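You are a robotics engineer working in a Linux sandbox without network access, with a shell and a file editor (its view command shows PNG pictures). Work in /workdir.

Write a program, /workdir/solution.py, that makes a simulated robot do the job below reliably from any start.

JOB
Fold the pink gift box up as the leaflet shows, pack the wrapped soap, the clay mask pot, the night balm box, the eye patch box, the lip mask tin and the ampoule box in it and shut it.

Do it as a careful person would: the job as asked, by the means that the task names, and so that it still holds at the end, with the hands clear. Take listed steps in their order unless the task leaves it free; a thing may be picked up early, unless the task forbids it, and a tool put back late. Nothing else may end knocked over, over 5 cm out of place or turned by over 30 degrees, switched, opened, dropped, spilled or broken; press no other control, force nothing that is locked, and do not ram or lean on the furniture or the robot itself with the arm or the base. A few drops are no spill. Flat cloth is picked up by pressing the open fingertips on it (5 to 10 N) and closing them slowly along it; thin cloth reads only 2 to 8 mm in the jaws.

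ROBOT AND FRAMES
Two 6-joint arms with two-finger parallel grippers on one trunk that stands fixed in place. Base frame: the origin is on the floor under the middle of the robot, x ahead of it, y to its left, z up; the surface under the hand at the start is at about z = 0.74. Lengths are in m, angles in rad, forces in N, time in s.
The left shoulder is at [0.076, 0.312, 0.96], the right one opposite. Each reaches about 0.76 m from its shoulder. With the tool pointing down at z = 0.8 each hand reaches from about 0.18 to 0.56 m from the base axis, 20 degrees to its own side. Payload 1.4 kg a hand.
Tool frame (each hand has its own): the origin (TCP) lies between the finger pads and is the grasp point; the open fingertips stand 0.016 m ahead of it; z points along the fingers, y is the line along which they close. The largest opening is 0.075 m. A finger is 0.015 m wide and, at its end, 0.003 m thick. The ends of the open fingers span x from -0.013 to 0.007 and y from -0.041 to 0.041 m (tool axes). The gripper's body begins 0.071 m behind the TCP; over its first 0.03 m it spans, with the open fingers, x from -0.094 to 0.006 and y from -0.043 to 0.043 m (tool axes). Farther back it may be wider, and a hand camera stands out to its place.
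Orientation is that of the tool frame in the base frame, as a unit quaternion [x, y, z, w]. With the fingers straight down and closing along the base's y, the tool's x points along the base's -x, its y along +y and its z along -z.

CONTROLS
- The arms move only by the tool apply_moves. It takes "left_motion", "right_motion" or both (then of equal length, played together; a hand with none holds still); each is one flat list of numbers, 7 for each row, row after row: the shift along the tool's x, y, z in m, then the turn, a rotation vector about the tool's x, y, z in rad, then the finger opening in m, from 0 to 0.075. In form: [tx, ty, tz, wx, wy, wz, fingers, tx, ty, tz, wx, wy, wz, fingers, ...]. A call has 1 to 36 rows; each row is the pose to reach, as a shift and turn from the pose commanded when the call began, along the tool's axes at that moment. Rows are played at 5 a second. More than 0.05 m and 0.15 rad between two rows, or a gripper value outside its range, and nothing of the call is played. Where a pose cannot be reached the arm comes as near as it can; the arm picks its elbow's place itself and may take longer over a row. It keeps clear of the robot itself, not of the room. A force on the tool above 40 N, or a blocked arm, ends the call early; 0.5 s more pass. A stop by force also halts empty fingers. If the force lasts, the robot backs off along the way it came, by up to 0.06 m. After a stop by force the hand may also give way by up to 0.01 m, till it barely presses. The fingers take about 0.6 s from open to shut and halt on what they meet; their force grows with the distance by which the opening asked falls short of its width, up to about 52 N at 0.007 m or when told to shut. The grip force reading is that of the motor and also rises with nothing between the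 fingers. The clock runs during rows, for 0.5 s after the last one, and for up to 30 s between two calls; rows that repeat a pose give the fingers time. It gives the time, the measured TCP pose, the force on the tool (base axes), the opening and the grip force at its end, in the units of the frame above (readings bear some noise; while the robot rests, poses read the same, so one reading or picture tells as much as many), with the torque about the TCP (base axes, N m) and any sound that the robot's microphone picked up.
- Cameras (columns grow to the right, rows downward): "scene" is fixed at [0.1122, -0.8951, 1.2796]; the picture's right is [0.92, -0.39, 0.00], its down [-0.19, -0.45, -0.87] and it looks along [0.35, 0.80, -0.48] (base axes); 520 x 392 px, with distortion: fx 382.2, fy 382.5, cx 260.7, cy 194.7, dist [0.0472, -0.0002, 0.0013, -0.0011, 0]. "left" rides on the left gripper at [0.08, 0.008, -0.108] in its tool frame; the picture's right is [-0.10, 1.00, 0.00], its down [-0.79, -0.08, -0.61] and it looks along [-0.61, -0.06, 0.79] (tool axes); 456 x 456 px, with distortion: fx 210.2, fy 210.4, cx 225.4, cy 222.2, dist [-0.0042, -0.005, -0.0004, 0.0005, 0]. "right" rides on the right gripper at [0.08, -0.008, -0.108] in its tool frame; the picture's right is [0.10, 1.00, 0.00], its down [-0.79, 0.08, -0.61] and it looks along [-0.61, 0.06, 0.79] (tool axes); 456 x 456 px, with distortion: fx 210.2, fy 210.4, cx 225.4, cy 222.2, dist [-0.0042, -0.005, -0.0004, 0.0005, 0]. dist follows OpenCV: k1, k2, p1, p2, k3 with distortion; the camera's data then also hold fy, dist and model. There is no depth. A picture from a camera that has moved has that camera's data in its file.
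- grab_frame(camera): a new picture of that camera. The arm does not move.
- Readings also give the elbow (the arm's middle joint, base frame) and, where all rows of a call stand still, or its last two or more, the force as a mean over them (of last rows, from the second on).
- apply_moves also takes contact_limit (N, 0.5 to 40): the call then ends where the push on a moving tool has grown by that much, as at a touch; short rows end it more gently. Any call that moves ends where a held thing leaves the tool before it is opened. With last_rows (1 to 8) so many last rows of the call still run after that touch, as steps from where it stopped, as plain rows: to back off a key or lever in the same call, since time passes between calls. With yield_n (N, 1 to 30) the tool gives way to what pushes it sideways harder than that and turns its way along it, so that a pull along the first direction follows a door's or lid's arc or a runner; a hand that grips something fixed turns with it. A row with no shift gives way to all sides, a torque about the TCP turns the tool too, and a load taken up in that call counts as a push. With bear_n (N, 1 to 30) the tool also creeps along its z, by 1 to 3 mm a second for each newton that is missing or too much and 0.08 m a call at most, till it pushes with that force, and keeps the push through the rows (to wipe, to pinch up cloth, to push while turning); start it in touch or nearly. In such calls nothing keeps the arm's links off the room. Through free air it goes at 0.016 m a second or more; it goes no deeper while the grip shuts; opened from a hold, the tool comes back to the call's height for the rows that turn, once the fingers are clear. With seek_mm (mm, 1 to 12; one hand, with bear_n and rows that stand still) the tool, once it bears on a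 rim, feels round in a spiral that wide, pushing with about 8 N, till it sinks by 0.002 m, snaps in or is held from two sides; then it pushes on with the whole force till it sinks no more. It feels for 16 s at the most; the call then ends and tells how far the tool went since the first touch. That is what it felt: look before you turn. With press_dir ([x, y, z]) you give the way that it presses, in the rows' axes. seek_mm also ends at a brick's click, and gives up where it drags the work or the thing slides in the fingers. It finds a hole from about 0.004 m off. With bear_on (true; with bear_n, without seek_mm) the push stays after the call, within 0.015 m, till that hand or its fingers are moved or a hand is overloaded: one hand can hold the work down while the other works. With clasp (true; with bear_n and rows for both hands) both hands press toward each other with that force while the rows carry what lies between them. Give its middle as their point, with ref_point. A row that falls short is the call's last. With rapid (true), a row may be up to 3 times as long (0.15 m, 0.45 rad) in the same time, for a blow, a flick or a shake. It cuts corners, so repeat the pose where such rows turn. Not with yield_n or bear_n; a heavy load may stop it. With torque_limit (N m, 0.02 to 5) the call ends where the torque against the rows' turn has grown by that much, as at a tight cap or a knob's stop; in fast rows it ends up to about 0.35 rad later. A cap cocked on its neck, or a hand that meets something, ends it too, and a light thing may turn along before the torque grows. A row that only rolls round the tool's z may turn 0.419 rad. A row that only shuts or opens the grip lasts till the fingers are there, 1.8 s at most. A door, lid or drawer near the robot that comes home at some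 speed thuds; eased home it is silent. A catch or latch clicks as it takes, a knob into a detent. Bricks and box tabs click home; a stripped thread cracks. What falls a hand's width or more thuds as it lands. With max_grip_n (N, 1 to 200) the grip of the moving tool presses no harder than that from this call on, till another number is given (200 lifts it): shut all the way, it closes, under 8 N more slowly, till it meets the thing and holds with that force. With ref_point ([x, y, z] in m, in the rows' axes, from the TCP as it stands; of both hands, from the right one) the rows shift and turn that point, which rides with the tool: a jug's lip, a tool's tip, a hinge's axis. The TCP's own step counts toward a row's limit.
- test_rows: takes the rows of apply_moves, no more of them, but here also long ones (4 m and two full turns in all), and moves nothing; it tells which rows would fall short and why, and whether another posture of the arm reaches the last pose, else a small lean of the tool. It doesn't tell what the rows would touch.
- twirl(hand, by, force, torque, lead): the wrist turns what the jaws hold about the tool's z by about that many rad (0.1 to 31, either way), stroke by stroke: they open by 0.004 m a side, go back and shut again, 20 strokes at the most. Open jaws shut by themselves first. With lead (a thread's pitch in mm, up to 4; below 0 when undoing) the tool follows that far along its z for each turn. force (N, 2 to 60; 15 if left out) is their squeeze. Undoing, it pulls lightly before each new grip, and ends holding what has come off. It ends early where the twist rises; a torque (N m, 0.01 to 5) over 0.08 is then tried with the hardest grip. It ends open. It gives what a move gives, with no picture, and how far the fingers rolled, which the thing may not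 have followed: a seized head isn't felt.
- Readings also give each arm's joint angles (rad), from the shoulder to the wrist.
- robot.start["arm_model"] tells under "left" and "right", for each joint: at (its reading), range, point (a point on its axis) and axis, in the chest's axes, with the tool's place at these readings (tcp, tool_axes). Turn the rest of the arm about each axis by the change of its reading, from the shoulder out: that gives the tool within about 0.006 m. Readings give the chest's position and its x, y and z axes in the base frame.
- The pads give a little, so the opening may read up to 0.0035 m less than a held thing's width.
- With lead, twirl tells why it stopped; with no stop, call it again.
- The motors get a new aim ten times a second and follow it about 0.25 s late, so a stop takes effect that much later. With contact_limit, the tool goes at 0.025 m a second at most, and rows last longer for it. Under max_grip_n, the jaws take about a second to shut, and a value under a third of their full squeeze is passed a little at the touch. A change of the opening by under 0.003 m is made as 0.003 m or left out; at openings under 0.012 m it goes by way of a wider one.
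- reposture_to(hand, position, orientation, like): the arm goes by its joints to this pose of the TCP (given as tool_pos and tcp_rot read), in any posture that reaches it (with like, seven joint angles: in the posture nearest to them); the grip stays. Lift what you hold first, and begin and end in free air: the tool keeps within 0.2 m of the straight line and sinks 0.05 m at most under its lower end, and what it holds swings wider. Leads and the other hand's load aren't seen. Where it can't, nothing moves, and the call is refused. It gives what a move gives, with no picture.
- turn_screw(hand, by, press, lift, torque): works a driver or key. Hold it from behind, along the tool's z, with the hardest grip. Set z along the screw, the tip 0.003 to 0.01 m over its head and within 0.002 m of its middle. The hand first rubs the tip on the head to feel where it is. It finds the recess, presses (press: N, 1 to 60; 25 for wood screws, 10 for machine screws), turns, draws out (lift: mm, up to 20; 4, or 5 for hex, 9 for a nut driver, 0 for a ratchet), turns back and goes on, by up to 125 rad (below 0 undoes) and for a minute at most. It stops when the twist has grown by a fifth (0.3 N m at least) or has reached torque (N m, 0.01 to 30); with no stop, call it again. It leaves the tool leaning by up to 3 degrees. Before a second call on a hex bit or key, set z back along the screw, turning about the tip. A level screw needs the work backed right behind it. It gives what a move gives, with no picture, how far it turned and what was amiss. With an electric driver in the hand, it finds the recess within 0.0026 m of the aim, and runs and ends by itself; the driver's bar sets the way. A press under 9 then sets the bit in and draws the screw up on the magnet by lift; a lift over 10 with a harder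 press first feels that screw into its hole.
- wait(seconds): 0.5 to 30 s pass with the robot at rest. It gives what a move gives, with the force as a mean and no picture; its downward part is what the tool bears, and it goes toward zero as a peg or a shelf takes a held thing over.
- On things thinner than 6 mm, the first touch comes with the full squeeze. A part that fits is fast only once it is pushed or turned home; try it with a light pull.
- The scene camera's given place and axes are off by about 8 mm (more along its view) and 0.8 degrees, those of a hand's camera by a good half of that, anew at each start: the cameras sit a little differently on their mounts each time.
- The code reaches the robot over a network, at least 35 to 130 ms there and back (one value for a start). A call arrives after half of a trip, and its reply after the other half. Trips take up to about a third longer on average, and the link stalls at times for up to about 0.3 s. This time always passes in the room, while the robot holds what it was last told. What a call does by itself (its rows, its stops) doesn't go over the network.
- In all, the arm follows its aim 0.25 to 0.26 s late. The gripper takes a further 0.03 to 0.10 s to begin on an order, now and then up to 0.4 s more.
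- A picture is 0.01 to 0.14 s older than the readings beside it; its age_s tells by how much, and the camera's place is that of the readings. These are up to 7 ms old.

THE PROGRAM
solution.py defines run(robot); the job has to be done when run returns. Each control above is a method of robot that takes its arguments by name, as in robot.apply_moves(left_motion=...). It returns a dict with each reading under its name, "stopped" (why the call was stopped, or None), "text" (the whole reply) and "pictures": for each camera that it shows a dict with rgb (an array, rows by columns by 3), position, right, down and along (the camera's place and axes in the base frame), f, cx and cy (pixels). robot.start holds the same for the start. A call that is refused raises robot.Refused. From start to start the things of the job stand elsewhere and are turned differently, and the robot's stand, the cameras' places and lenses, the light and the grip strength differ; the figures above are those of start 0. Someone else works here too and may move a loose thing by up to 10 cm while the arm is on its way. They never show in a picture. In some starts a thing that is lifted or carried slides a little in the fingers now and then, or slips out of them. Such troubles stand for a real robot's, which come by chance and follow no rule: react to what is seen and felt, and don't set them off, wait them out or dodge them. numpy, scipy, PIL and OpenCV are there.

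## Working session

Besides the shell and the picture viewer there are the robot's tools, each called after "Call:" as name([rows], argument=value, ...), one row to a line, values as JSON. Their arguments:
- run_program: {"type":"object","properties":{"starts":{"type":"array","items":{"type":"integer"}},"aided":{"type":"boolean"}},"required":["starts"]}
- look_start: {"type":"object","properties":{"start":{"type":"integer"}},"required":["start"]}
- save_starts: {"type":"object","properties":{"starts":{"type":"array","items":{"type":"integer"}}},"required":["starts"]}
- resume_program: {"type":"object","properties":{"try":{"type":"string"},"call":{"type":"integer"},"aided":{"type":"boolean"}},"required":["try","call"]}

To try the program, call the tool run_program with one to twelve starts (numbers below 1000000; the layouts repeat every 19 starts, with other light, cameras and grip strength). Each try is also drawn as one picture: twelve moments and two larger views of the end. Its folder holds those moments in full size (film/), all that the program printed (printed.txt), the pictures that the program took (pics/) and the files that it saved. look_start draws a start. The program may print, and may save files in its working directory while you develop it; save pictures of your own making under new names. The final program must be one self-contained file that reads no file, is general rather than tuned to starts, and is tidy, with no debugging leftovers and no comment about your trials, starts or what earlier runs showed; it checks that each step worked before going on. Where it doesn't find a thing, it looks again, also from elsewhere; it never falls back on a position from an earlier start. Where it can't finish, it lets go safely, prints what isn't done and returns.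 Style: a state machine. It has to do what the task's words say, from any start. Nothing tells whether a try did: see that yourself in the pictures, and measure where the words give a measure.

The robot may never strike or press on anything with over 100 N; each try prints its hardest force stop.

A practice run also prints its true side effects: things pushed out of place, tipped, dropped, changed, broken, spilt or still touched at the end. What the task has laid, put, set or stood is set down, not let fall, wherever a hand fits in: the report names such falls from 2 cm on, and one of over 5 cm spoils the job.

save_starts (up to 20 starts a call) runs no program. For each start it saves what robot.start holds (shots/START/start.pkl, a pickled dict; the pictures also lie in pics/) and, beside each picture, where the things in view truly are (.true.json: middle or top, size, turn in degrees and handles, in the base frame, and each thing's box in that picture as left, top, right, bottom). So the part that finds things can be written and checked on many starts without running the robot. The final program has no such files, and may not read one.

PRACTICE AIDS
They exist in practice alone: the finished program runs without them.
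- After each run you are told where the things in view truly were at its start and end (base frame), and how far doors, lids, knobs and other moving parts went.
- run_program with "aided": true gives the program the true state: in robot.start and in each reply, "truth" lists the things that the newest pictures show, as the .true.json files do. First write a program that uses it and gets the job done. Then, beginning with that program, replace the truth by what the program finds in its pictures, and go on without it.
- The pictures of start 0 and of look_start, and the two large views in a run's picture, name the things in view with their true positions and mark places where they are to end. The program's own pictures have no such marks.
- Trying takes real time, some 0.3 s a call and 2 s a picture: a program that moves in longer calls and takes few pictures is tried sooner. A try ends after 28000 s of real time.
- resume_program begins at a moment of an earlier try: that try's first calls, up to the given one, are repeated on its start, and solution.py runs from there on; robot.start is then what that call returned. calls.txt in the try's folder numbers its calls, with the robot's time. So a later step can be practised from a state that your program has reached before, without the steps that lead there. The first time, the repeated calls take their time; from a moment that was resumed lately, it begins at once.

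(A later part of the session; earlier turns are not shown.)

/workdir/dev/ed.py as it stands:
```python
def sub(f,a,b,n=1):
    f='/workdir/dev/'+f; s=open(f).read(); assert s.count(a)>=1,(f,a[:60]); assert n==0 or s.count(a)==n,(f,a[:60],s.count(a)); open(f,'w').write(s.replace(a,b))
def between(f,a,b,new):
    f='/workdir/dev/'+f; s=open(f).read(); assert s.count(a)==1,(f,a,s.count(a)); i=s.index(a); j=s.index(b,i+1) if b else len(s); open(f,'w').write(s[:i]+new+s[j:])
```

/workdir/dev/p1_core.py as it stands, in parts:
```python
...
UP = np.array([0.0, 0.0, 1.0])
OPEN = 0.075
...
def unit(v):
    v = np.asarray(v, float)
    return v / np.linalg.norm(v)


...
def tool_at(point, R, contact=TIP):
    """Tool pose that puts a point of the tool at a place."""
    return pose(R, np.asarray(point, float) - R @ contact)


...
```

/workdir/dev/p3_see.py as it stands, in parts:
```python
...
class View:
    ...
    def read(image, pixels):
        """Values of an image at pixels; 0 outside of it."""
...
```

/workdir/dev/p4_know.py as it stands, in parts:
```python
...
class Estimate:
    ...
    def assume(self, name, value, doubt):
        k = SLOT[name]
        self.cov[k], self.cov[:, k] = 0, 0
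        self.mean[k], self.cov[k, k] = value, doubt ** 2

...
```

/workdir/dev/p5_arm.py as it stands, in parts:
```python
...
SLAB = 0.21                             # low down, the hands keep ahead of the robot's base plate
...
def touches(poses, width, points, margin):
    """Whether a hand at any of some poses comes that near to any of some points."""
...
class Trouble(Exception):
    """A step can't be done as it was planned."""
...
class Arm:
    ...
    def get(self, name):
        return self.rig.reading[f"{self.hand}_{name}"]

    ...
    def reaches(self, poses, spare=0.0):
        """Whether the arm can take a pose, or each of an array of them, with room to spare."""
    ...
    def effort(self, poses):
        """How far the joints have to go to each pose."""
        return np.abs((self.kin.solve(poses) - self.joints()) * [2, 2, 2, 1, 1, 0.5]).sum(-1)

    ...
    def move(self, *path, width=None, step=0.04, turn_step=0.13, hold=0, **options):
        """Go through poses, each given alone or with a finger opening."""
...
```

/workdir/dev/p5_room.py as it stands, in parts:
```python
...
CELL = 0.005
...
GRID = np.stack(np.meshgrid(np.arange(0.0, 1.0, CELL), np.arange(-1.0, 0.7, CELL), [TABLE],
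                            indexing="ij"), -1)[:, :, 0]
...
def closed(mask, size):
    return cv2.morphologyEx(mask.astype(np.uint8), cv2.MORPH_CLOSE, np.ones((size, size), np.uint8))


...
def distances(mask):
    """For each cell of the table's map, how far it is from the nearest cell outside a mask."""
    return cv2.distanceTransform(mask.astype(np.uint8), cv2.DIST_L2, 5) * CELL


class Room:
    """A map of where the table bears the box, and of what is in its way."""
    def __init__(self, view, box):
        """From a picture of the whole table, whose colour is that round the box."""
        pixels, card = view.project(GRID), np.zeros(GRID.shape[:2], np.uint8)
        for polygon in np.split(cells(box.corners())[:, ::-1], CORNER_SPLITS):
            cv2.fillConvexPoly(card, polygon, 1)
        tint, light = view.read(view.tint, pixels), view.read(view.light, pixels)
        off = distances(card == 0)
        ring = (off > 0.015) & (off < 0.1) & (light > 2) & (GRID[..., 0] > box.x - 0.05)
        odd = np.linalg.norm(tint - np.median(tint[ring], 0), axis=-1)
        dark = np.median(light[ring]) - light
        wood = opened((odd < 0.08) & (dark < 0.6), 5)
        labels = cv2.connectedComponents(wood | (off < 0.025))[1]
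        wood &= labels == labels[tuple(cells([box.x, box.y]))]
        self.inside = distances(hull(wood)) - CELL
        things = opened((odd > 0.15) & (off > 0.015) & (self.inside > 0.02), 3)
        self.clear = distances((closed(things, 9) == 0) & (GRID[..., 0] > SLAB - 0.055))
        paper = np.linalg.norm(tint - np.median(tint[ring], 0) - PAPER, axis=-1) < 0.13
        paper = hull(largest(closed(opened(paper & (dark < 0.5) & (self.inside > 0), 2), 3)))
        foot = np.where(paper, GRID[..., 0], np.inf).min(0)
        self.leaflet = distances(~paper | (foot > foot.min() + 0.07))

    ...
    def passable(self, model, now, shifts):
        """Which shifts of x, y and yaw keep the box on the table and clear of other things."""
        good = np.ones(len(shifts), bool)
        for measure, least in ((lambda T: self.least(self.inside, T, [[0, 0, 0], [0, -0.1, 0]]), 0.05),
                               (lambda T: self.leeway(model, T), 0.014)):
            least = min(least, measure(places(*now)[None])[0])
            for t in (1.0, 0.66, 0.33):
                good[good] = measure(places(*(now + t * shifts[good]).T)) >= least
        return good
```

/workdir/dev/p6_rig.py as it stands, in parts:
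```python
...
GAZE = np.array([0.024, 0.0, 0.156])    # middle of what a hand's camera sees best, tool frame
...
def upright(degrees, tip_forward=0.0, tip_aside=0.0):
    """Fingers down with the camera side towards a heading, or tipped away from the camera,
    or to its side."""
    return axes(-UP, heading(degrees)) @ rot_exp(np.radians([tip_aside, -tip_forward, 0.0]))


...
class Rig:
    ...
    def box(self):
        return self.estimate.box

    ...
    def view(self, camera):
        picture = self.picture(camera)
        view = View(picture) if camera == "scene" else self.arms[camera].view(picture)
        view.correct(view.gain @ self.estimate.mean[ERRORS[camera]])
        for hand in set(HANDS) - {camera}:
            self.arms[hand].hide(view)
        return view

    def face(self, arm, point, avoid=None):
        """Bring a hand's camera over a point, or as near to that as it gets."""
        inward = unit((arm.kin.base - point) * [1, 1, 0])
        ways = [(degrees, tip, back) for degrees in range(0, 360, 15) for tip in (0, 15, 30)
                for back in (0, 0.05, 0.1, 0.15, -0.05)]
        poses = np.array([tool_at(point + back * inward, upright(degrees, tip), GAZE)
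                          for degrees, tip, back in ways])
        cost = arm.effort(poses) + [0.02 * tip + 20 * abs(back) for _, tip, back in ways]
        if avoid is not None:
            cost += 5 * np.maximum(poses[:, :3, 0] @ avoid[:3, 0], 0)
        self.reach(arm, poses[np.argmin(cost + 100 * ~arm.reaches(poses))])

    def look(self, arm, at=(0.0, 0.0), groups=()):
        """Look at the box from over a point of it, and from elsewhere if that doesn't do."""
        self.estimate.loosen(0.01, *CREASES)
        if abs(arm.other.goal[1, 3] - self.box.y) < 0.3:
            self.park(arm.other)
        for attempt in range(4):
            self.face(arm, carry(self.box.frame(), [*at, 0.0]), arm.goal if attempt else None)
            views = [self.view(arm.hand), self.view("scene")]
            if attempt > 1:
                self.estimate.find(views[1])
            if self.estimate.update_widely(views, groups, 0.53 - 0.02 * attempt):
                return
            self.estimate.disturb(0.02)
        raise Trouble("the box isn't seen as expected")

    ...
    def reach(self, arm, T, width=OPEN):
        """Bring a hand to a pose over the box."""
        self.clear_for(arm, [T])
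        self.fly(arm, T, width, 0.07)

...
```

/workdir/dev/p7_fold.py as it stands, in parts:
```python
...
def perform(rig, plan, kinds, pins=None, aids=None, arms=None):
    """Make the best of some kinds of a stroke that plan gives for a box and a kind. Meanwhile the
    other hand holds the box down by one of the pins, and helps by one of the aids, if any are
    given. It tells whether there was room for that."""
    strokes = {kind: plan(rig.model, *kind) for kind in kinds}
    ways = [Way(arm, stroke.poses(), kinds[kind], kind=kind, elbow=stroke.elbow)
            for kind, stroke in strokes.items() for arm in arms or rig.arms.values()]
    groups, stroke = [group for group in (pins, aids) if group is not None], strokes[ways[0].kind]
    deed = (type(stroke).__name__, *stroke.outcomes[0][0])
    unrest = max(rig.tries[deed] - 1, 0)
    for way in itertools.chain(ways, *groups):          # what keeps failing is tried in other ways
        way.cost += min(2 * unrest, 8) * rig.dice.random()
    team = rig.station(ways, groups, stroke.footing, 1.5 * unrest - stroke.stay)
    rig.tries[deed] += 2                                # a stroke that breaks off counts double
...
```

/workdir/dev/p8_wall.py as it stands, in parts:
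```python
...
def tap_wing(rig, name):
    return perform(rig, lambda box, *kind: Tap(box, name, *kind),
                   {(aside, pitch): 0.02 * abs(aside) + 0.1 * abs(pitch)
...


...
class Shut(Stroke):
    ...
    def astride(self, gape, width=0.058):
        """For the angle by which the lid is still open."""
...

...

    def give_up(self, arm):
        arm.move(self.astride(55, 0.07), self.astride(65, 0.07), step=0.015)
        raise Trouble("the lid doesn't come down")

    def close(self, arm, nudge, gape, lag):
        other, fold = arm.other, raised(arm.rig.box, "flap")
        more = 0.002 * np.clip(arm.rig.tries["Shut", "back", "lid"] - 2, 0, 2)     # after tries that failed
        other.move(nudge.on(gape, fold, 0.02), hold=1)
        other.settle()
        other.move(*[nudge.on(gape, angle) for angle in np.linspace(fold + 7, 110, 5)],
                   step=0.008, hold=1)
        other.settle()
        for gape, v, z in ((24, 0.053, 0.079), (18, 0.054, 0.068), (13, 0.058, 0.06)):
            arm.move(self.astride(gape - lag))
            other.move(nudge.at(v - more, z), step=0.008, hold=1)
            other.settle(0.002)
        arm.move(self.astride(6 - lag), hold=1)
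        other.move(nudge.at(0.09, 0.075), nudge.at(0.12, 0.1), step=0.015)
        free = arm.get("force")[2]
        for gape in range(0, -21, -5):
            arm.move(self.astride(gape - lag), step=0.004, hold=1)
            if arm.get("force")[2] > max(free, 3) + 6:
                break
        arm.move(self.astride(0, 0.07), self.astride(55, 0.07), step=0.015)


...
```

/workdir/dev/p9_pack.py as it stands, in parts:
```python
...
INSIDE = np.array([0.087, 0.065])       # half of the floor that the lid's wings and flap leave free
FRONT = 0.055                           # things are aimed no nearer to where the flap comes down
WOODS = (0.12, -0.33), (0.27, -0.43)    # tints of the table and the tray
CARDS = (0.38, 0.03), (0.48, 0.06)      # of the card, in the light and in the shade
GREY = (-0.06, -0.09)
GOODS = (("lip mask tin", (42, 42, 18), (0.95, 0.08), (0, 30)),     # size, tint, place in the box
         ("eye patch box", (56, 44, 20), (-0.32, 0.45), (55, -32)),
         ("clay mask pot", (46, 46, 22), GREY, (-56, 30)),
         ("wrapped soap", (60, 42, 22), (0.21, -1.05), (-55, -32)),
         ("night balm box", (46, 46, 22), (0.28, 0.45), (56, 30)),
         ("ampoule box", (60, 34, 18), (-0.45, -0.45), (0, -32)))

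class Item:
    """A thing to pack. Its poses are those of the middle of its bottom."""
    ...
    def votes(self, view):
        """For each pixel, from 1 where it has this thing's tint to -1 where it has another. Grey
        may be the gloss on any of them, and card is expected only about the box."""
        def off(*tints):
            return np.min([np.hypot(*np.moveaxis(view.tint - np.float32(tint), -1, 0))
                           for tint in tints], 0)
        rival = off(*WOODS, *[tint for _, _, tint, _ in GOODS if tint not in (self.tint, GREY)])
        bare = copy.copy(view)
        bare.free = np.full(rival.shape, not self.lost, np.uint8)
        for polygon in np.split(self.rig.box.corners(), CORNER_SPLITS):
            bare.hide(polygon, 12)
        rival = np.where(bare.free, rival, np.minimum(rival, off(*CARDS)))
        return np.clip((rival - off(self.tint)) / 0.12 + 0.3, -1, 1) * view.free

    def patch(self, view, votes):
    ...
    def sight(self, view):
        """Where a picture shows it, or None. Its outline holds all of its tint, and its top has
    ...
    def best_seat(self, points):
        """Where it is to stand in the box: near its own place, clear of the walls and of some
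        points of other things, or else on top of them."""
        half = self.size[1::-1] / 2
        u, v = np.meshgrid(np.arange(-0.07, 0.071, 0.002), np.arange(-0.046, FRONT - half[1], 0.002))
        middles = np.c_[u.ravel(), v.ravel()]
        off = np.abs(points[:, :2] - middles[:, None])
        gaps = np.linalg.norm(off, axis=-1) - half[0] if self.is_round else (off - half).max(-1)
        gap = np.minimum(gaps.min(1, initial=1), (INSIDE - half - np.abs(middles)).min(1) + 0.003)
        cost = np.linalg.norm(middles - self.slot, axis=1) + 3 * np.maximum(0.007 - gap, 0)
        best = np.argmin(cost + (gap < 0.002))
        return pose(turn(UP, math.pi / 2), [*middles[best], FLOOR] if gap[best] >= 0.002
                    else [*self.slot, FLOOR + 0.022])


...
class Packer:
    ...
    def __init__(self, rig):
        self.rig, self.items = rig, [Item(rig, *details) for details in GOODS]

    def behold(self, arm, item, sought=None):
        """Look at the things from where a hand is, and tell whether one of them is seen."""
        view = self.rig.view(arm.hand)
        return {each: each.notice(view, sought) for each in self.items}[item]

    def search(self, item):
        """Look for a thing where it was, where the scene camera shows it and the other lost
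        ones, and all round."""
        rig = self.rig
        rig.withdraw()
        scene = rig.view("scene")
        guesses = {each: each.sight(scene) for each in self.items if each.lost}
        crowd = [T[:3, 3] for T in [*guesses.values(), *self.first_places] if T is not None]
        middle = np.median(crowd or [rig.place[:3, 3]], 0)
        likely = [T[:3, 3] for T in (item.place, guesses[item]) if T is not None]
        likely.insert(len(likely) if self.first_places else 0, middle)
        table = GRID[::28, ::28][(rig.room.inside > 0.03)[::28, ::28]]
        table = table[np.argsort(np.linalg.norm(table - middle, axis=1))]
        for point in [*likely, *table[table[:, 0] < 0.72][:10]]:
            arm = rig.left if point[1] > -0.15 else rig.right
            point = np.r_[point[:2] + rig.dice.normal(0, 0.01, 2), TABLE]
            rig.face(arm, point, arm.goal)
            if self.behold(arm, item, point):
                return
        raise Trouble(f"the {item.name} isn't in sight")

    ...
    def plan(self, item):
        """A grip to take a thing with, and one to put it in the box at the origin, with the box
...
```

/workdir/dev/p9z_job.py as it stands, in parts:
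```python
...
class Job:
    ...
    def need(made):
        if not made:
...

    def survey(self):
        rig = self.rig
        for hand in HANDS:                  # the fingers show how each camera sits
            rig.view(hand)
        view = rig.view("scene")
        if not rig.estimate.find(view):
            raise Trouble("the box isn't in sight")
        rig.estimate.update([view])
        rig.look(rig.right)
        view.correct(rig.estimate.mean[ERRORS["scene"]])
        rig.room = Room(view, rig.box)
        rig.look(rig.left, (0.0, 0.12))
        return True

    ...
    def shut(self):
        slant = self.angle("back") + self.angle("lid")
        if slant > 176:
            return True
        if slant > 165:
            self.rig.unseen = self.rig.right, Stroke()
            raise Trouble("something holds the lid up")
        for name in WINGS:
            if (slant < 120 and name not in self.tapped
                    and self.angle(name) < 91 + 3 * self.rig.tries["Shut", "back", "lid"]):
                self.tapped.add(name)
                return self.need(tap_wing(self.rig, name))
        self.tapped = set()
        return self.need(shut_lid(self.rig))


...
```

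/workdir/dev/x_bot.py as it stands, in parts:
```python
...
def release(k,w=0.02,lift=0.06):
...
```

View /tmp/a.png

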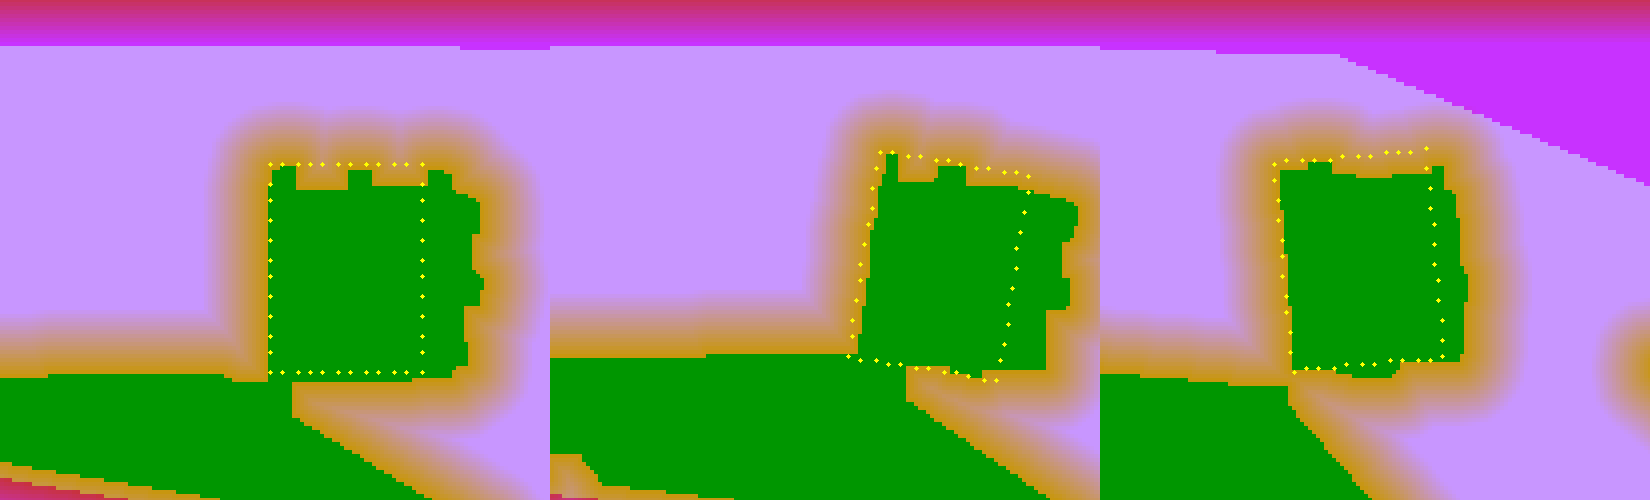

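```bash
cd /workdir; cat > /tmp/ed1.py <<'E'
exec(open('/workdir/dev/ed.py').read())
sub('p5_room.py','''        self.clear = distances((closed(things, 9) == 0) & (GRID[..., 0] > SLAB - 0.055))
''','''        self.clear = distances((closed(things, 19) == 0) & (GRID[..., 0] > SLAB - 0.06)) - CELL
''')
sub('p5_room.py','for t in (1.0, 0.66, 0.33):','for t in np.arange(8, 0, -1) / 8:')
sub('p7_fold.py','''    strokes = {kind: plan(rig.model, *kind) for kind in kinds}
''','''    if not kinds:
        return False
    strokes = {kind: plan(rig.model, *kind) for kind in kinds}
''')
sub('p9z_job.py','''                return self.need(tap_wing(self.rig, name))
''','''                if tap_wing(self.rig, name):
                    return False
''')
sub('p9z_job.py','''        rig.room = Room(view, rig.box)
''','''        rig.room = Room(view, rig.box)
        self.packer.glimpse(view)
''')
between('p6_rig.py','    def face(self','    def look(self','''    def face(self, arm, point, avoid=None):
        """Bring a hand's camera over a point, or as near to that as it gets."""
        inward, rims = unit((arm.kin.base - point) * [1, 1, 0]), self.box.rims()
        ways = list(itertools.product(range(0, 360, 15), (0, 15, 30), (0, 0.05, 0.1, 0.15, -0.05),
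                                      (0, 0.06)))
        poses = np.array([tool_at(point + back * inward + up * UP, upright(degrees, tip), GAZE)
                          for degrees, tip, back, up in ways])
        cost = arm.effort(poses) + np.abs(ways) @ [0, 0.02, 20, 40]
        if avoid is not None:
            cost += 5 * np.maximum(poses[:, :3, 0] @ avoid[:3, 0], 0)
        poses = poses[np.argsort(cost + 100 * ~arm.reaches(poses))]
        self.reach(arm, next((T for T in poses if not touches(T, OPEN, rims, 0.012)), poses[0]))

''')
sub('p8_wall.py','''    def give_up(self, arm):
        arm.move(self.astride(55, 0.07), self.astride(65, 0.07), step=0.015)
        raise Trouble("the lid doesn't come down")
''','''    def release(self, arm, *gapes):
        """Leave the lid, which stands up again unless it is shut."""
        arm.move(*[self.astride(gape, 0.07) for gape in gapes], step=0.015)
        arm.rig.estimate.assume("back", math.radians(80), 0.2)
        arm.rig.estimate.assume("lid", math.radians(45), 0.5)

    def give_up(self, arm):
        self.release(arm, 55, 65)
        raise Trouble("the lid doesn't come down")
''')
sub('p8_wall.py','''        arm.move(self.astride(0, 0.07), self.astride(55, 0.07), step=0.015)
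''','''        self.release(arm, 0, 55)
''')
sub('p9_pack.py','(-0.32, 0.45), (55, -32))','(-0.32, 0.45), (52, -32))')
sub('p9_pack.py','GREY, (-56, 30))','GREY, (-55, 30))')
sub('p9_pack.py','(0.21, -1.05), (-55, -32))','(0.21, -1.05), (-54, -32))')
sub('p9_pack.py','(0.28, 0.45), (56, 30))','(0.28, 0.45), (53, 30))')
sub('p9_pack.py','(0.95, 0.08), (0, 30))','(0.95, 0.08), (-1, 30))')
sub('p9_pack.py','(-0.45, -0.45), (0, -32)))','(-0.45, -0.45), (-2, -32)))')
sub('p9_pack.py','''FRONT = 0.055                           # things are aimed no nearer to where the flap comes down
''','''AIMED = np.array([0.078, 0.055])        # things are aimed no nearer to where those come down
''')
sub('p9_pack.py','''        u, v = np.meshgrid(np.arange(-0.07, 0.071, 0.002), np.arange(-0.046, FRONT - half[1], 0.002))
''','''        side, front = AIMED - half
        u, v = np.meshgrid(np.arange(-side, side, 0.002), np.arange(-0.046, front, 0.002))
''')
sub('p9_pack.py','''        bare.free = np.full(rival.shape, not self.lost, np.uint8)
''','''        bare.free = np.ones(rival.shape, np.uint8)
''')
sub('p9_pack.py','''        rival = np.where(bare.free, rival, np.minimum(rival, off(*CARDS)))
        return np.clip((rival - off(self.tint)) / 0.12 + 0.3, -1, 1) * view.free
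''','''        rival = np.where(bare.free * (not self.lost), rival, np.minimum(rival, off(*CARDS)))
        votes = np.clip((rival - off(self.tint)) / 0.12 + 0.3, -1, 1) * view.free
        return votes * bare.free if self.first is None else votes
''')
sub('p9_pack.py','''        may be the gloss on any of them, and card is expected only about the box."""''','''        may be the gloss on any of them, and card is expected only about the box, where a thing
        that has never been seen isn't."""''')
sub('p9_pack.py','''        self.rig, self.items = rig, [Item(rig, *details) for details in GOODS]
''','''        self.rig, self.items = rig, [Item(rig, *details) for details in GOODS]
        self.hints = {}                     # where the scene camera has shown things

    def glimpse(self, scene):
        """Keep where the scene camera shows the things that are lost."""
        sights = {item: item.sight(scene) for item in self.items if item.lost}
        self.hints |= {item: T for item, T in sights.items() if T is not None}
''')
between('p9_pack.py','''        scene = rig.view("scene")
        guesses''','''        likely.insert''','''        crowd = [*self.hints.values(), *self.first_places]
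        self.glimpse(rig.view("scene"))
        middle = np.median([T[:3, 3] for T in crowd or [*self.hints.values()] or [rig.place]], 0)
        likely = [T[:3, 3] for T in (item.place, self.hints.get(item)) if T is not None]
''')
sub('p9_pack.py','table[:, 0] < 0.72][:10]','table[:, 0] < 0.72][:20]')
E
python3 /tmp/ed1.py && cp -r dev /tmp/dev_tmp 2>/dev/null; cat /tmp/dry.py | head -50; (python3 /tmp/dry.py "range(0,10)" > /tmp/d1.txt 2>&1 &  python3 /tmp/dry.py "range(10,19)" > /tmp/d2.txt 2>&1; wait); cat /tmp/d1.txt /tmp/d2.txt | cut -c1-330
```

```text
exec(open('/workdir/dev/lib.py').read())
PREP=pickle.load(open('/tmp/prep.pkl','rb'))
def dry(k):
    r=R_(); r.start=start(k); job=Job(r); rig=job.rig; E=rig.estimate; out=[]; t0=time.time()
    pic,T,b=PREP[k]; v=View(pic); v.pose=T; E.place(Box(*b),0.001); rig.room=Room(v,rig.box)
    def slide(goal): out.append('>%.0f,%.0f,%.0f'%(goal[0]*100,goal[1]*100,np.degrees(goal[2]))); E.mean[:3]=goal
    rig.slide=slide
    def setf(**f):
        for n,a in f.items(): E.mean[SLOT[n]]=np.radians(a)
    def perform(rig,plan,kinds,pins=None,aids=None,arms=None):
        t=time.time(); strokes={kind:plan(rig.model,*kind) for kind in kinds}
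        ways=[Way(arm,s.poses(),kinds[kind],kind=kind,elbow=s.elbow) for kind,s in strokes.items() for arm in arms or rig.arms.values()]
        team=rig.station(ways,[g for g in (pins,aids) if g is not None],strokes[ways[0].kind].footing)
        s=strokes[ways[0].kind]; n=type(s).__name__; t=time.time()-t; slow='(%.0fs)'%t if t>8 else ''
        if not team: out.append('NO-'+n+slow); return False
        c=sum(w.cost for w in team); g=''
        if len(team)>1: g='/%.0f'%(1000*min(arms_apart(team[0].arm.kin.balls(rig.place@team[0].poses[h.beside]),h.arm.kin.balls(rig.place@h.poses[h.own])) for h in team[1:]))
        out.append(n[:2]+(team[0].arm.hand[0] if arms is None else '')+'%.0f'%c+g+slow); name=list(s.outcomes[0][0])[0]
        f={'Claw':{name:20},'Scoop':{name:90},'Fork':{name:79},'Squeeze':{name:94},'Lift':dict(front=31,inner=66,top=6),'Tuck':dict(front=90,top=86,inner=94),'Pinch':{name:48 if name=='flap' else 70},'Clamp':{name:93.5 if k%2 or 1 else 0},'Hoist':dict(back=24),'Tap':{name:96},'Shut':dict(back=88,lid=92)}[n]
        setf(**f); return True
    globals()['perform']=perform
    for _,state,most in Job.STATES[1:]:
        if state=='pack': setf(**{'near wing':89,'far wing':89}); continue
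        try:
            while not getattr(job,state)(): pass
        except Trouble as e: out.append('TROUBLE'); break
        out.append('|')
    print(k,'%.0f,%.0f,%.0f'%(b[0]*100,b[1]*100,np.degrees(b[2])),' '.join(out),'%.0fs'%(time.time()-t0),flush=True)
for k in eval(sys.argv[1]): dry(k)
0 42,-21,4 Cl0 Scr1/43 >39,-21,4 Cl0 Scr3/30 | For4/47 For4/25 For1/42 Sqr0/35 For1/37 Sqr0/33 | Cl7 Scl1/35 >39,-12,-10 Lil4/35 >41,-12,-1 Tul3/32 | Cl0 >38,-12,13 Pi5 Cl0 Cl0 >47,-12,-42 Pi0 Cl0 >47,-12,-28 Cl0 Pi0 | Ho6/29 | Ta0 Ta1 Sh3/49 | 8s
1 41,-15,0 >47,-15,0 Cl3 Scr1/43 >38,-19,14 Cl0 Scr4/33 | >44,-19,14 For3/30 >44,-28,14 For3/31 For2/48 Sqr1/35 >41,-24,0 For1/46 Sqr0/36 | Cl7 Scl3/36 >38,-15,-13 Lil5/38 >42,-15,5 Tul3/35 | Cl1 Pi5 Cl1 Cl3 >45,-15,-36 Pi0 Cl0 >48,-15,-22 Cl0 Pi0 | >48,-6,-9 Ho3/27 | >45,-6,-22 Ta0 Ta1 Sh2/49 | 9s
2 38,-12,-28 >44,-17,-1 Cl0 Scr1/43 >38,-17,-1 Cl1 Scr3/38 | For4/37 >32,-8,-1 Fol1/39 >38,-12,13 For1/35 Sqr0/40 For1/33 Sqr0/31 | Cl7 Scl1/35 Lil5/42 >41,-12,-1 Tul3/31 | Cl0 >32,-17,27 Pi3 Cl0 Cl0 >30,-20,-1 Pi0 Cl0 >33,-20,-1 Cl0 Pi0 | >36,-15,-1 Ho2/42 | Ta1 Ta1 Sh2/49 | 7s
3 39,-29,19 Cl0 Scr2/37 Cl0 Scr3/31 | >42,-24,6 For3/25 >39,-29,6 For3/25 For2/48 Sqr1/42 For2/52 Sqr0/80 | Cl7 >39,-24,19 Scl1/40 >36,-20,-8 Lil7/42 >42,-20,-22 Tul7/36 | >45,-15,-8 Cl0 Pi8 Cl0 Cl0 >30,-29,6 Pi3 Cl0 Cl0 Pi0 | >33,-15,6 Ho4/47 | Ta0 Ta1 Sh2/49 | 8s
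4 37,-28,-15 >43,-28,-15 Cl0 Scr2/35 >40,-28,-15 Cl1 Scr3/44 | >43,-28,-1 For5/27 >39,-34,8 For3/30 For2/48 Sqr1/36 For2/54 Sqr1/82 | Cl7 >36,-25,8 Scl2/33 >33,-20,35 Lil6/43 >42,-20,-6 Tul5/30 | Cl0 >33,-20,35 Pi3 Cl1 >33,-16,22 Cl0 >29,-19,3 Pi0 Cl0 >32,-19,3 Cl0 Pi0 | >35,-14,3 Ho2/44 | Ta1 Ta1 Sh2/49 | 9s
5 44,-20,-4 Cl0 Scr1/43 >38,-24,-4 Cl0 Scr3/33 | For4/19 For4/33 >38,-24,5 For1/47 Sqr0/40 For1/31 Sqr0/31 | Cl7 Scl2/33 >38,-11,-9 Lil4/33 >41,-11,-9 Tul3/24 | >44,-11,-9 Cl0 >50,-6,-22 >50,-4,-28 Pi0 Cl0 Cl0 >47,-9,-42 Pi0 Cl0 >47,-9,-28 Cl0 Pi0 | Ho6/31 | Ta0 Ta1 Sh3/49 | 9s
6 36,-22,1 >39,-40,15 Cl0 Scr4/48 Cl0 >33,-36,1 Scr1/32 | >42,-31,15 For3/30 >39,-31,15 For3/31 For2/66 Sqr1/54 >36,-27,15 For2/36 Sqr0/53 | Cl7 Scl1/40 >33,-13,1 Lil5/42 >39,-10,-17 Tul4/36 | >42,-15,-4 Cl0 >33,-28,24 Pi3 Cl0 >33,-28,-4 Cl0 >31,-22,-4 Pi0 Cl0 >31,-22,10 Cl0 Pi0 | >37,-13,-4 Ho2/40 | Ta1 Ta2 Sh0/48 | 8s
7 45,-31,5 >42,-31,5 Cl0 Scr1/41 >39,-31,5 Cl0 Scr3/28 | For3/30 For3/25 For2/48 Sqr1/42 For2/52 Sqr1/79 | Cl7 >39,-22,5 Scl2/33 >33,-18,32 Lil6/43 >42,-18,5 Tul4/35 | Cl3 >33,-22,32 Pi3 Cl1 >33,-18,18 Cl0 >31,-18,0 Pi0 Cl0 Cl0 Pi0 | Ho5/27 | Ta0 Ta1 >34,-18,0 Sh2/49 | 7s
8 49,-12,-22 >52,-21,-9 Cl3 Scr2/39 >40,-30,5 Cl0 Scr3/30 | For3/30 For3/16 For2/48 Sqr1/44 For2/52 Sqr1/78 | Cl7 >40,-21,19 Scl1/35 >40,-12,33 Lil5/30 >42,-12,23 Tul3/29 | Cl4 >39,-21,37 Pi6 Cl2 >39,-21,10 Cl0 >48,-17,-45 Pi0 Cl0 >51,-17,-18 Cl0 Pi0 | >45,-8,-4 Ho4/34 | Ta2 Ta2 Sh0/48 | 9s
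9 40,-28,-6 Cl0 Scr3/35 Cl1 Scr3/36 | >40,-28,8 For3/30 For3/25 For2/49 Sqr0/40 For2/52 Sqr0/80 | Cl7 >34,-23,8 Scl1/35 >33,-21,8 Lil6/43 >42,-21,-6 Tul5/30 | Cl0 >33,-21,35 Pi3 Cl1 >33,-17,21 Cl0 >29,-20,3 Pi0 Cl0 >32,-20,3 Cl0 Pi0 | >35,-15,3 Ho4/44 | Ta1 Ta1 Sh2/49 | 8s
10 44,-23,-14 >47,-36,27 Cl1 Scr2/48 >44,-32,27 Cl0 Scr3/26 | For4/53 For3/33 For2/65 Sqr1/43 >35,-27,13 For2/37 Sqr2/51 | >38,-27,13 Cl7 Scl2/39 >35,-18,13 Lil5/42 >44,-18,-1 Tul5/33 | >35,-23,41 Cl1 Pi3 Cl1 >35,-14,27 Cl0 >47,-14,-42 Pi0 Cl0 >53,-14,-28 Cl0 Pi0 | >44,-9,-14 Ho3/27 | Ta2 Ta1 Sh2/49 | 8s
11 41,-21,13 >44,-21,-1 Cl0 Scr1/43 >38,-21,-1 Cl0 Scr3/32 | For4/47 For4/25 For1/44 Sqr0/35 For1/33 Sqr0/37 | Cl7 Scl2/33 >35,-17,-1 Lil6/42 >44,-17,-1 Tul4/32 | Cl3 Pi5 Cl1 Cl3 >47,-17,-42 Pi0 Cl0 >47,-17,-28 Cl0 Pi0 | >38,-12,-1 Ho2/41 | Ta2 Ta2 Sh2/49 | 9s
12 40,-15,-7 >43,-20,-7 Cl0 Scr1/27 >37,-20,-7 Cl0 Scr2/37 | For4/21 >43,-24,21 For3/40 For1/47 Sqr0/40 >40,-24,7 For1/30 Sqr0/31 | Cl7 Scl3/36 >37,-15,21 Lil5/36 >43,-15,7 Tul4/33 | Cl3 Pi8 Cl1 >40,-15,7 Cl0 >43,-11,-34 Pi0 Cl0 >43,-11,-20 Cl0 Pi0 | Ho4/42 | Ta0 Ta1 Sh2/49 | 9s
13 45,-23,-14 Cl0 Scr2/58 >39,-23,-14 Cl1 Scr2/42 | >42,-23,13 For3/30 For3/28 For1/47 Sqr0/40 For2/55 Sqr0/34 | Cl7 Scl3/36 >33,-19,13 Lil5/42 >42,-14,-1 Tul4/32 | Cl0 Pi5 Cl0 Cl0 >42,-10,-28 Pi0 Cl0 >42,-10,-14 Cl0 Pi0 | Ho3/27 | Ta1 Ta1 Sh2/49 | 8s
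14 40,-10,1 >43,-19,1 Cl0 Scr1/43 >37,-23,1 Cl0 Scr3/30 | >43,-23,15 For3/30 For3/29 For1/47 Sqr0/40 >40,-23,1 For1/41 Sqr0/35 | Cl7 Scl3/36 >34,-19,15 Lil5/41 >40,-10,-13 Tul4/36 | >46,-10,-13 Cl0 Pi5 Cl0 Cl1 >40,-5,-27 Pi0 Cl0 >40,-5,-13 Cl0 Pi0 | Ho2/32 | Ta0 Ta1 Sh0/48 | 8s
15 50,-22,-5 >50,-40,-32 Cl3 >47,-31,-18 Scr3/39 >41,-31,9 Cl0 Scr4/43 | For3/30 For3/19 For2/48 Sqr1/37 For2/53 Sqr1/81 | Cl7 >41,-22,23 Scl1/40 >41,-13,23 Lil5/31 >41,-12,23 Tul2/30 | Cl4 Pi8 Cl2 >41,-12,-5 Cl0 >47,-12,-46 Pi0 Cl0 >50,-12,-18 Cl0 Pi0 | >41,-7,-5 Ho2/37 | Ta2 Ta2 Sh0/48 | 11s
16 39,-26,-21 >42,-31,-21 Cl0 Scr2/32 >39,-31,-21 Cl0 Scr3/40 | >42,-26,6 For3/29 For4/43 For2/48 Sqr1/48 For2/39 Sqr0/76 | Cl7 >36,-26,-8 Scl3/36 >36,-17,-8 Lil5/30 >42,-17,-8 Tul4/27 | Cl0 >33,-22,34 Pi3 Cl1 >33,-17,20 Cl0 >29,-20,2 Pi0 Cl0 >32,-20,2 Cl0 Pi0 | >35,-16,2 Ho2/43 | Ta1 Ta1 Sh2/49 | 8s
17 42,-18,0 Cl0 Scr1/43 >39,-18,0 Cl1 Scr3/35 | For4/43 >33,-12,9 Fol1/42 >36,-12,23 For1/37 Sqr0/38 For2/32 Sqr0/45 | >36,-17,9 Cl7 Scl1/35 Lil6/42 >42,-17,-5 Tul4/30 | Cl0 >33,-21,37 Pi3 Cl1 >33,-17,23 Cl0 Pi6 Cl0 Cl0 Pi3 | >36,-8,23 Ho1/30 | >33,-8,23 Ta2 Ta1 Sh4/48 | 8s
18 32,-25,4 >41,-25,4 Cl0 Scr2/40 Cl1 >38,-21,-10 Scr2/41 | For4/19 >41,-25,4 For4/40 For2/47 Sqr0/40 For1/41 Sqr0/32 | Cl7 Scl3/36 >35,-16,4 Lil6/42 >41,-16,-10 Tul4/25 | >44,-16,-10 Cl0 >32,-16,31 Pi3 Cl0 >32,-16,17 Cl0 Pi3 Cl0 Cl0 Pi0 | >35,-12,4 Ho2/43 | Ta1 Ta2 Sh2/49 | 9s
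```

```bash
cd /workdir; (python3 /tmp/dryp.py "range(0,10)" > /tmp/d1.txt 2>&1 &  python3 /tmp/dryp.py "range(10,19)" > /tmp/d2.txt 2>&1; wait); cat /tmp/d1.txt /tmp/d2.txt | cut -c1-230; cat dev/p[1-9]*_*.py > /tmp/tidy.py; awk 'length>104' /tmp/tidy.py | wc -l; awk 'length>100' /tmp/tidy.py | wc -l; wc /tmp/tidy.py; python3 -m pyflakes /tmp/tidy.py 2>&1 | head; sed -n 1,60p dev/p1_core.py
```

```text
0 42,-21,4 lipr20(2) eyel0@30,14 eyer0(0) >39,-12,4 clal0(1) wral20(3) nigl30(4) ampl20@30,14 ampr0(0) 13s
1 41,-15,0 lipl20(2) eyel0@36,10 eyer0(0) clal20(2) >38,-10,-13 wral10(1) nigl30(5) ampl30(5) 7s
2 38,-12,-28 lipl0(0) eyel0@30,14 eyer0(0) clal0(1) wral10(1) nigl30@44,2 nigr10(2) ampl20(3) 7s
3 39,-29,19 lipr0(0) eyer20(2) clar0(1) wral0@38,2 wrar0(0) nigr30(6) ampl10@38,2 ampr0(0) 11s
4 37,-28,-15 lipr0(0) eyel0@44,4 eyer0(0) clar20(4) wral0@44,4 wrar0(0) nigl30@50,-10 nigr0(1) ampl30@44,4 ampr0(0) 12s
5 44,-20,-4 lipl0@44,2 lipr0(0) eyel0@32,12 eyer0(0) >38,-15,-4 clal10(2) wral20(3) >38,-11,-4 nigl20(2) ampl20(2) 14s
6 36,-22,1 lipr0(0) eyel0@38,9 eyer0(0) clal20(3) wral0@38,9 wrar0(0) nigl30@48,-4 nigr0(1) ampl0@38,9 ampr0(0) 12s
7 45,-31,5 lipr0(0) eyel0@30,14 eyer0(0) clal0@44,5 clar0(1) wral0@30,14 wrar0(0) nigl30@52,-8 nigr0(1) ampl20@46,-8 ampr0(0) 16s
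8 49,-12,-22 lipl0@40,8 lipr0(0) eyel0@40,6 eyer10(0) clal20(2) wral30@40,8 wrar0(0) nigl40@50,4 nigr20(2) ampl40@42,6 ampr0(0) 12s
9 40,-28,-6 lipr0(0) eyel0@43,5 eyer0(0) clar20(4) wral0@43,5 wrar0(0) nigl30@48,-8 nigr0(1) ampl30@43,5 ampr0(0) 14s
10 44,-23,-14 lipr20(2) eyel0@36,10 eyer0(0) clal20@48,-6 clar0(1) wral0@36,10 wrar0(0) nigl37@50,-6 nigr0(1) ampl30@50,-6 ampr0(0) 15s
11 41,-21,13 lipr0(0) eyel0@30,14 eyer0(0) >38,-12,13 clal0(1) wral20(3) nigl30(4) ampl20@30,14 ampr0(0) 12s
12 40,-15,-7 lipl20(2) eyel0@32,12 eyer0(0) clal10(2) >37,-11,-7 wral10(1) nigl20(2) ampl20(3) 9s
13 45,-23,-14 lipr20(2) eyel0@34,-2 eyer0(0) clal0@42,-6 clar0(1) wral0@38,-4 wrar0(0) nigl30@50,-6 nigr0(1) ampl20@46,-6 ampr0(0) 13s
14 40,-10,1 lipl0(0) eyel0@30,14 eyer0(0) clal0(1) wral20(3) nigl20(2) ampl20@40,8 ampr0(0) 8s
15 50,-22,-5 lipl0@44,2 lipr0(0) eyel0@40,8 eyer0(0) clal30@50,-4 clar0(1) wral30@46,0 wrar0(0) nigl43@50,-4 nigr0(1) ampl43@50,-4 ampr0(0) 16s
16 39,-26,-21 lipr0(0) eyel0@30,10 eyer0(0) clar20(2) wral0@30,12 wrar0(0) nigl30@43,2 nigr10(2) ampl20@43,2 ampr0(0) 14s
17 42,-18,0 >39,-9,0 lipl0(0) eyel0@32,12 eyer0(0) clal0(1) wral10(1) nigl30(4) ampl20(3) 9s
18 32,-25,4 lipr0(0) eyer20(4) clar0(5) >35,-16,-10 wral20(3) >35,-12,-10 nigl20(2) ampl20(3) 11s
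9
37
  2885  16568 137971 /tmp/tidy.py
python3.13: No module named pyflakes
import collections
import contextlib
import copy
import itertools
import math
import re

import cv2
import numpy as np
from scipy.linalg import block_diag
from scipy.spatial.distance import cdist
from scipy.spatial.transform import Rotation

HANDS = ("left", "right")
UP = np.array([0.0, 0.0, 1.0])
OPEN = 0.075
TIP = np.array([0.0, 0.0, 0.016])       # end of the shut fingers, tool frame


# ---------------------------------------------------------------- geometry

def unit(v):
    v = np.asarray(v, float)
    return v / np.linalg.norm(v)


def turn(axis, angle):
    """Rotation matrix about a unit axis."""
    x, y, z = axis
    c, s = math.cos(angle), math.sin(angle)
    k = 1 - c
    return np.array([[c + x * x * k, x * y * k - z * s, x * z * k + y * s],
                     [y * x * k + z * s, c + y * y * k, y * z * k - x * s],
                     [z * x * k - y * s, z * y * k + x * s, c + z * z * k]])


def rot_exp(w):
    angle = math.sqrt(w[0] ** 2 + w[1] ** 2 + w[2] ** 2)
    return np.eye(3) if angle < 1e-12 else turn(np.asarray(w) / angle, angle)


def rot_log(R):
    w = 0.5 * np.array([R[2, 1] - R[1, 2], R[0, 2] - R[2, 0], R[1, 0] - R[0, 1]])
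    s, c = math.sqrt(w @ w), 0.5 * (R[0, 0] + R[1, 1] + R[2, 2] - 1)
    if c < -0.99:
        return Rotation.from_matrix(R).as_rotvec()
    return w if s < 1e-9 else w * (math.atan2(s, c) / s)


def pose(R=None, p=(0.0, 0.0, 0.0)):
    T = np.eye(4)
    if R is not None:
        T[:3, :3] = R
    T[:3, 3] = p
    return T


def inverse(T):
    return pose(T[:3, :3].T, -T[:3, :3].T @ T[:3, 3])
```

```bash
cd /workdir; sed -n 140,330p dev/p7_fold.py
```

```text
        self.press(arm, [roll + 6], 0, width=self.crease.length - 0.002, max_grip_n=SQUEEZE)
        self.press(arm, np.linspace(roll + 6, last, 7)[1:], 0,
                   pull=np.interp(inward, [-0.85, -0.5, 0.5], [0.0, 0.8 * PULL, PULL]))
        down = arm.tool()[:3, 2]
        roll = math.degrees(math.atan2(down @ self.crease.out, -down[2]))
        arm.width = arm.get("gripper_width")
        self.press(arm, [roll], 0, OPEN, 8, width=OPEN, max_grip_n=200)
        arm.trim, place = np.zeros(3), carry(arm.tool(), self.sole(OPEN, 0))
        arm.move(self.pose(roll, place=place + 0.012 * UP), self.pose(0, place=place + 0.08 * UP),
                 step=0.02)


def claw_up(rig, name):
    """Bring a flat panel's edge off the table, with as long a roll as there is room for."""
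    return perform(rig, lambda box, *kind: Claw(box, name, *kind),
                   {(side, pitch, roll, elbow): cost + (pitch < 0) + 6 * (side < 0)
                    for roll, elbow, cost in ((40, 1.15, 0), (31, 1.05, 3), (26, 0.85, 9))
                    for pitch in (8, -8) for side in (1, -1)
                    if Claw(rig.model, name, side, pitch, roll, elbow).fits(roll) or roll < 30},
                   arms=[rig.right])


class Pinch(Stroke):
    """The hand holds a panel by its faces, over its edge, and swings it about the crease."""
    LIFT = 0.005                        # the crease is held a little off the table

    def __init__(self, box, name, side, pitch, last):
        self.crease, self.angle = edge_crease(box, name, 0.0), raised(box, name)
        self.side, self.pitch, self.last = side, pitch, last
        self.first = float(np.clip(52 + self.angle, 55, max(self.angle, 80)))
        edge = self.crease.at(self.crease.length, self.angle)
        room = (edge[2] - TABLE - 0.003) / self.crease.way(self.first)[2]
        self.depth = min(room - 0.006 * abs(math.sin(math.radians(pitch))), 0.02)
        self.footing = [self.crease.at(-0.02, 0)]
        self.expect(name, 0, 100)

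    def pose(self, angle, lift=0.0, aside=0.0):
        """With the panel's edge between the fingers, at an angle of the panel."""
        R = self.crease.grip(max(angle, self.first), self.side, self.pitch)
        edge = self.crease.at(self.crease.length, angle) + lift * UP
        return tool_at(edge - self.depth * self.crease.way(max(angle, self.first))
                       + aside * R[:, 1] * self.side, R)

    def approach(self):
        """Over the edge and round it, with the outer finger just clear of it."""
        T = self.pose(self.angle, aside=0.008)
        ends = carry(T, [[x, y, TIP[2]] for x in (-0.004, 0.007) for y in (-0.025, 0.025)])
        T = shifted(T, UP * max(TABLE + 0.003 - ends[:, 2].min(), 0.0))
        return [shifted(T, 0.075 * UP), shifted(T, 0.015 * UP - 0.012 * T[:3, 2]), T]

    def hover(self):
        return self.approach()[0], 0.044

    def poses(self):
        return self.approach() + [self.pose(a, self.LIFT)
                                  for a in np.linspace(self.first, self.last, 5)]

    def play(self, arm):
        _, near, T = self.approach()
        arm.move(near, hold=1)
        arm.settle()
        arm.move(T, step=0.01)
        arm.move((self.pose(self.angle), 0.018), step=0.004)
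        arm.move(width=0, hold=2, max_grip_n=12)
        angles = np.linspace(self.angle, self.last, int(abs(self.last - self.angle) / 8) + 2)
        arm.move(*[self.pose(a, self.LIFT * min(k / 3, 1)) for k, a in enumerate(angles)][1:],
                 hold=2, max_grip_n=35)
        rest = max(0.53 * self.last + 3, self.first)
        arm.move(*[self.pose(a, 0.5 * self.LIFT) for a in np.linspace(self.last, rest, 8)[1:]])
        arm.move(width=0.04, hold=1, max_grip_n=200)
        arm.move(shifted(arm.goal, 0.04 * self.crease.way(rest)))


def swing_up(rig, name, *lasts):
    """Pinch a panel whose edge is off the table and fold it to the first of some angles that
    there is room for."""
    return perform(rig, lambda box, *kind: Pinch(box, name, *kind),
                   {(side, pitch, last): 0.2 * abs(pitch) + 5 * k for k, last in enumerate(lasts)
                    for side in (1, -1) for pitch in (0, 15, -15, 28, -28)}, arms=[rig.right])


class Clamp(Stroke):
    """One fingertip stands on the card behind a panel that is up, and the other one lays the
    panel down flat towards it."""
    RADIUS = 0.03                       # of the place where the outer fingertip pushes

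    def __init__(self, box, name, side, pitch):
        self.crease, self.side, self.pitch = edge_crease(box, name, 0.0), side, pitch
        self.inset = self.crease.length + 0.007
        self.place = self.crease.at(-self.inset - PAD, 0)
        self.footing = [self.place]
        self.expect(name, 20, 110)

    def pose(self, roll, width, place):
        sole = [0.0015 - 0.0055 * np.sign(self.pitch), self.side * (width / 2 + PAD), TIP[2]]
        return tool_at(place, self.crease.grip(90 + roll, self.side, self.pitch), sole), width

    def at(self, angle, place):
        """With the outer fingertip on the panel at an angle of it."""
        out, up, _ = self.RADIUS * heading(angle) + [self.inset, 0, 0]
        return self.pose(math.degrees(math.atan2(up, out)), math.hypot(out, up), place)

    def poses(self):
        T = self.pose(7, OPEN, self.place)[0]
        return [shifted(T, 0.014 * self.crease.out + z * UP) for z in (0.08, 0.011)] + [T] + [
            self.at(angle, self.place)[0] for angle in (90, 125, 180)]

    def hover(self):
        return self.poses()[0], OPEN

    def play(self, arm):
        over, beside, T = self.poses()[:3]
        arm.move(beside, step=0.025)
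        arm.bear(T, self.place, 10.0)
        place = self.place + (arm.tool()[2, 3] - T[2, 3]) * UP
        rows = [self.pose(20, OPEN, place)] + [self.at(a, place) for a in range(60, 186, 8)]
        path = [(arm.pressing(T, place, 10 * UP), width) for T, width in rows]
        arm.move(*path, hold=4, max_grip_n=200)
        arm.move(*path[::-1])
        arm.lift_off()
        arm.move(over)


def clamp_down(rig, name):
    return perform(rig, lambda box, *kind: Clamp(box, name, *kind),
                   {(side, pitch): 0.1 * abs(pitch) for side in (1, -1)
                    for pitch in (0, 12, -12, 24, -24)}, arms=[rig.right])


class Scoop(Stroke):
    """The pad of one open finger takes a panel's edge, which is off the table, and carries it round
    the crease; past the upright, the fingertip presses the panel down."""

    def __init__(self, box, name, side, lean, pitch):
        self.crease = edge_crease(box, name, side * (0.012 + 0.0005 * pitch))
        self.side, self.axes = side, self.crease.grip(90 - lean, side, pitch)
        self.first, self.last = raised(box, name), 168 if name == "inner" else 172
        self.depth = min(self.crease.at(self.crease.length, self.first)[2] - TABLE - 0.004, 0.012)
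        self.expect(name, 0, 110)
        self.outcomes += [choices(5.0, **{ear: (-25, 10)}) for ear, panel in PANELS.items()
                          if panel.parent == name and abs(box.folds[ear]) < 0.5]

    def pose(self, angle, push=0.0):
        crease = self.crease
        depth = np.interp(angle, [self.first, max(70, self.first + 1)], [self.depth, 0.012])
        return tool_at(crease.at(crease.length, angle) - depth * crease.way(max(angle, 90))
                       - push * crease.out, self.axes, [0.0015, -self.side * OPEN / 2, TIP[2]])

    def approach(self):
        return [shifted(self.pose(self.first, -0.012), z * UP) for z in (0.075, 0.006, 0.0)]

    def hover(self):
        return self.approach()[0], OPEN

    def path(self, last):
        angles = np.linspace(self.first, last, int((last - self.first) / 7) + 2)
        pushes = np.interp(angles, [30, 60, 120, 160], [0.014, 0.008, 0.006, 0.0])
        return list(map(self.pose, angles, pushes))

    def retreat(self, last):
        """Let the panel come back to where it stays."""
        return [*map(self.pose, np.linspace(last, 88, 9)[1:]), self.pose(88, -0.006),
                shifted(self.pose(88, -0.006), 0.05 * UP)]

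    def poses(self):
        return self.approach()[::2] + self.path(self.last)[::-5] + self.retreat(self.last)[-1:]

    def play(self, arm):
        _, near, down = self.approach()
        arm.move(near, step=0.025, hold=1)
        arm.settle()
        arm.move(down, self.path(150)[0], step=0.01, hold=1)
        arm.move(*self.path(150))
        for angle in np.linspace(150, self.last, 6)[1:]:
            arm.move(self.pose(angle))
            if arm.get("force")[2] > 20:
                break
        arm.move(hold=6)
        arm.move(*self.retreat(angle))


def scoop_side(rig, name):
    return perform(rig, lambda box, *kind: Scoop(box, name, *kind), kinds_of((15, 7), (0, 15, -15)),
                   rig.holds(later=[{name: math.radians(a)} for a in (90, 125, 172)]))
```

```bash
cd /workdir; awk 'length>102 {print FILENAME": "$0}' dev/p[1-9]*_*.py; grep -n "^# ---" /tmp/tidy.py
```

```text
dev/p5_arm.py:         wanted = unit(1.5 * UP - self.goal[:3, 2] if low else (self.berth - self.goal)[:3, 3] + 0.01 * UP)
dev/p5_room.py:         for measure, least in ((lambda T: self.least(self.inside, T, [[0, 0, 0], [0, -0.1, 0]]), 0.05),
dev/p6_rig.py:                                   for spare, fare in ((0.008, 0), (0.0, 3))), key=lambda best: best[0])
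dev/p6_rig.py:         for _ in range(3):              # tip the hand till both fingers bear, so that the box turns along
dev/p8_wall.py:         return [self.pose(0.043 * heading(self.first + t * (90 - self.first)) + [0.005 * (1 - t), 0, 0],
dev/p8_wall.py:                                self.tucking(165, 0))] + [shifted(self.holding, 0.06 * UP), self.holding]
dev/p8_wall.py:                        self.crease.grip(slant, self.side, self.pitch), [0.0015, self.side * PAD, TIP[2]])
dev/p8_wall.py:             if abs(gape - self.GAPE) < 3.5 and np.linalg.norm(self.crease.point - before.point) < 0.005:
dev/p8_wall.py:         more = 0.002 * np.clip(arm.rig.tries["Shut", "back", "lid"] - 2, 0, 2)     # after tries that failed
dev/p9_pack.py:                     short = pose(p=-(0.0007 + 0.00016 * pitch) * heading(degrees))  # a leaning hand overshoots
dev/p9_pack.py:         seat = item.best_seat(rims[(np.abs(rims[:, :2]) < INSIDE).all(1) & (rims[:, 2] < FLOOR + 0.025)])
dev/p9_pack.py:                     cost=grip.cost + crowding(grip, seat, rims, 0.004) + rig.dice.uniform(0, item.misses)
dev/p9_pack.py:             if relay := self.layover(item, takes, spots, [grip for grip in grips if grip.kind == kind]):
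dev/p9_pack.py:                         crowding(later, T, rims, 0.02) < 2 for later in itertools.compress(laters, able[k])):
dev/p9_pack.py:         for item in sorted(waiting, key=lambda item: (not item.lost, item.seat is None, item.misses // 3)):
dev/p9z_job.py:                                  else self.lifted(name, 17, Pinch) and swing_up(self.rig, name, *lasts)
20:# ---------------------------------------------------------------- geometry
174:# ---------------------------------------------------------------- the box
317:# ---------------------------------------------------------------- pictures
582:# ---------------------------------------------------------------- what is known
768:# ---------------------------------------------------------------- the arms
1094:# ---------------------------------------------------------------- the table
1194:# ---------------------------------------------------------------- looking and making room
1580:# ---------------------------------------------------------------- strokes
1903:# ---------------------------------------------------------------- the ears and the front wall
2165:# ---------------------------------------------------------------- the lid
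2385:# ---------------------------------------------------------------- packing
2751:# ---------------------------------------------------------------- the job
```

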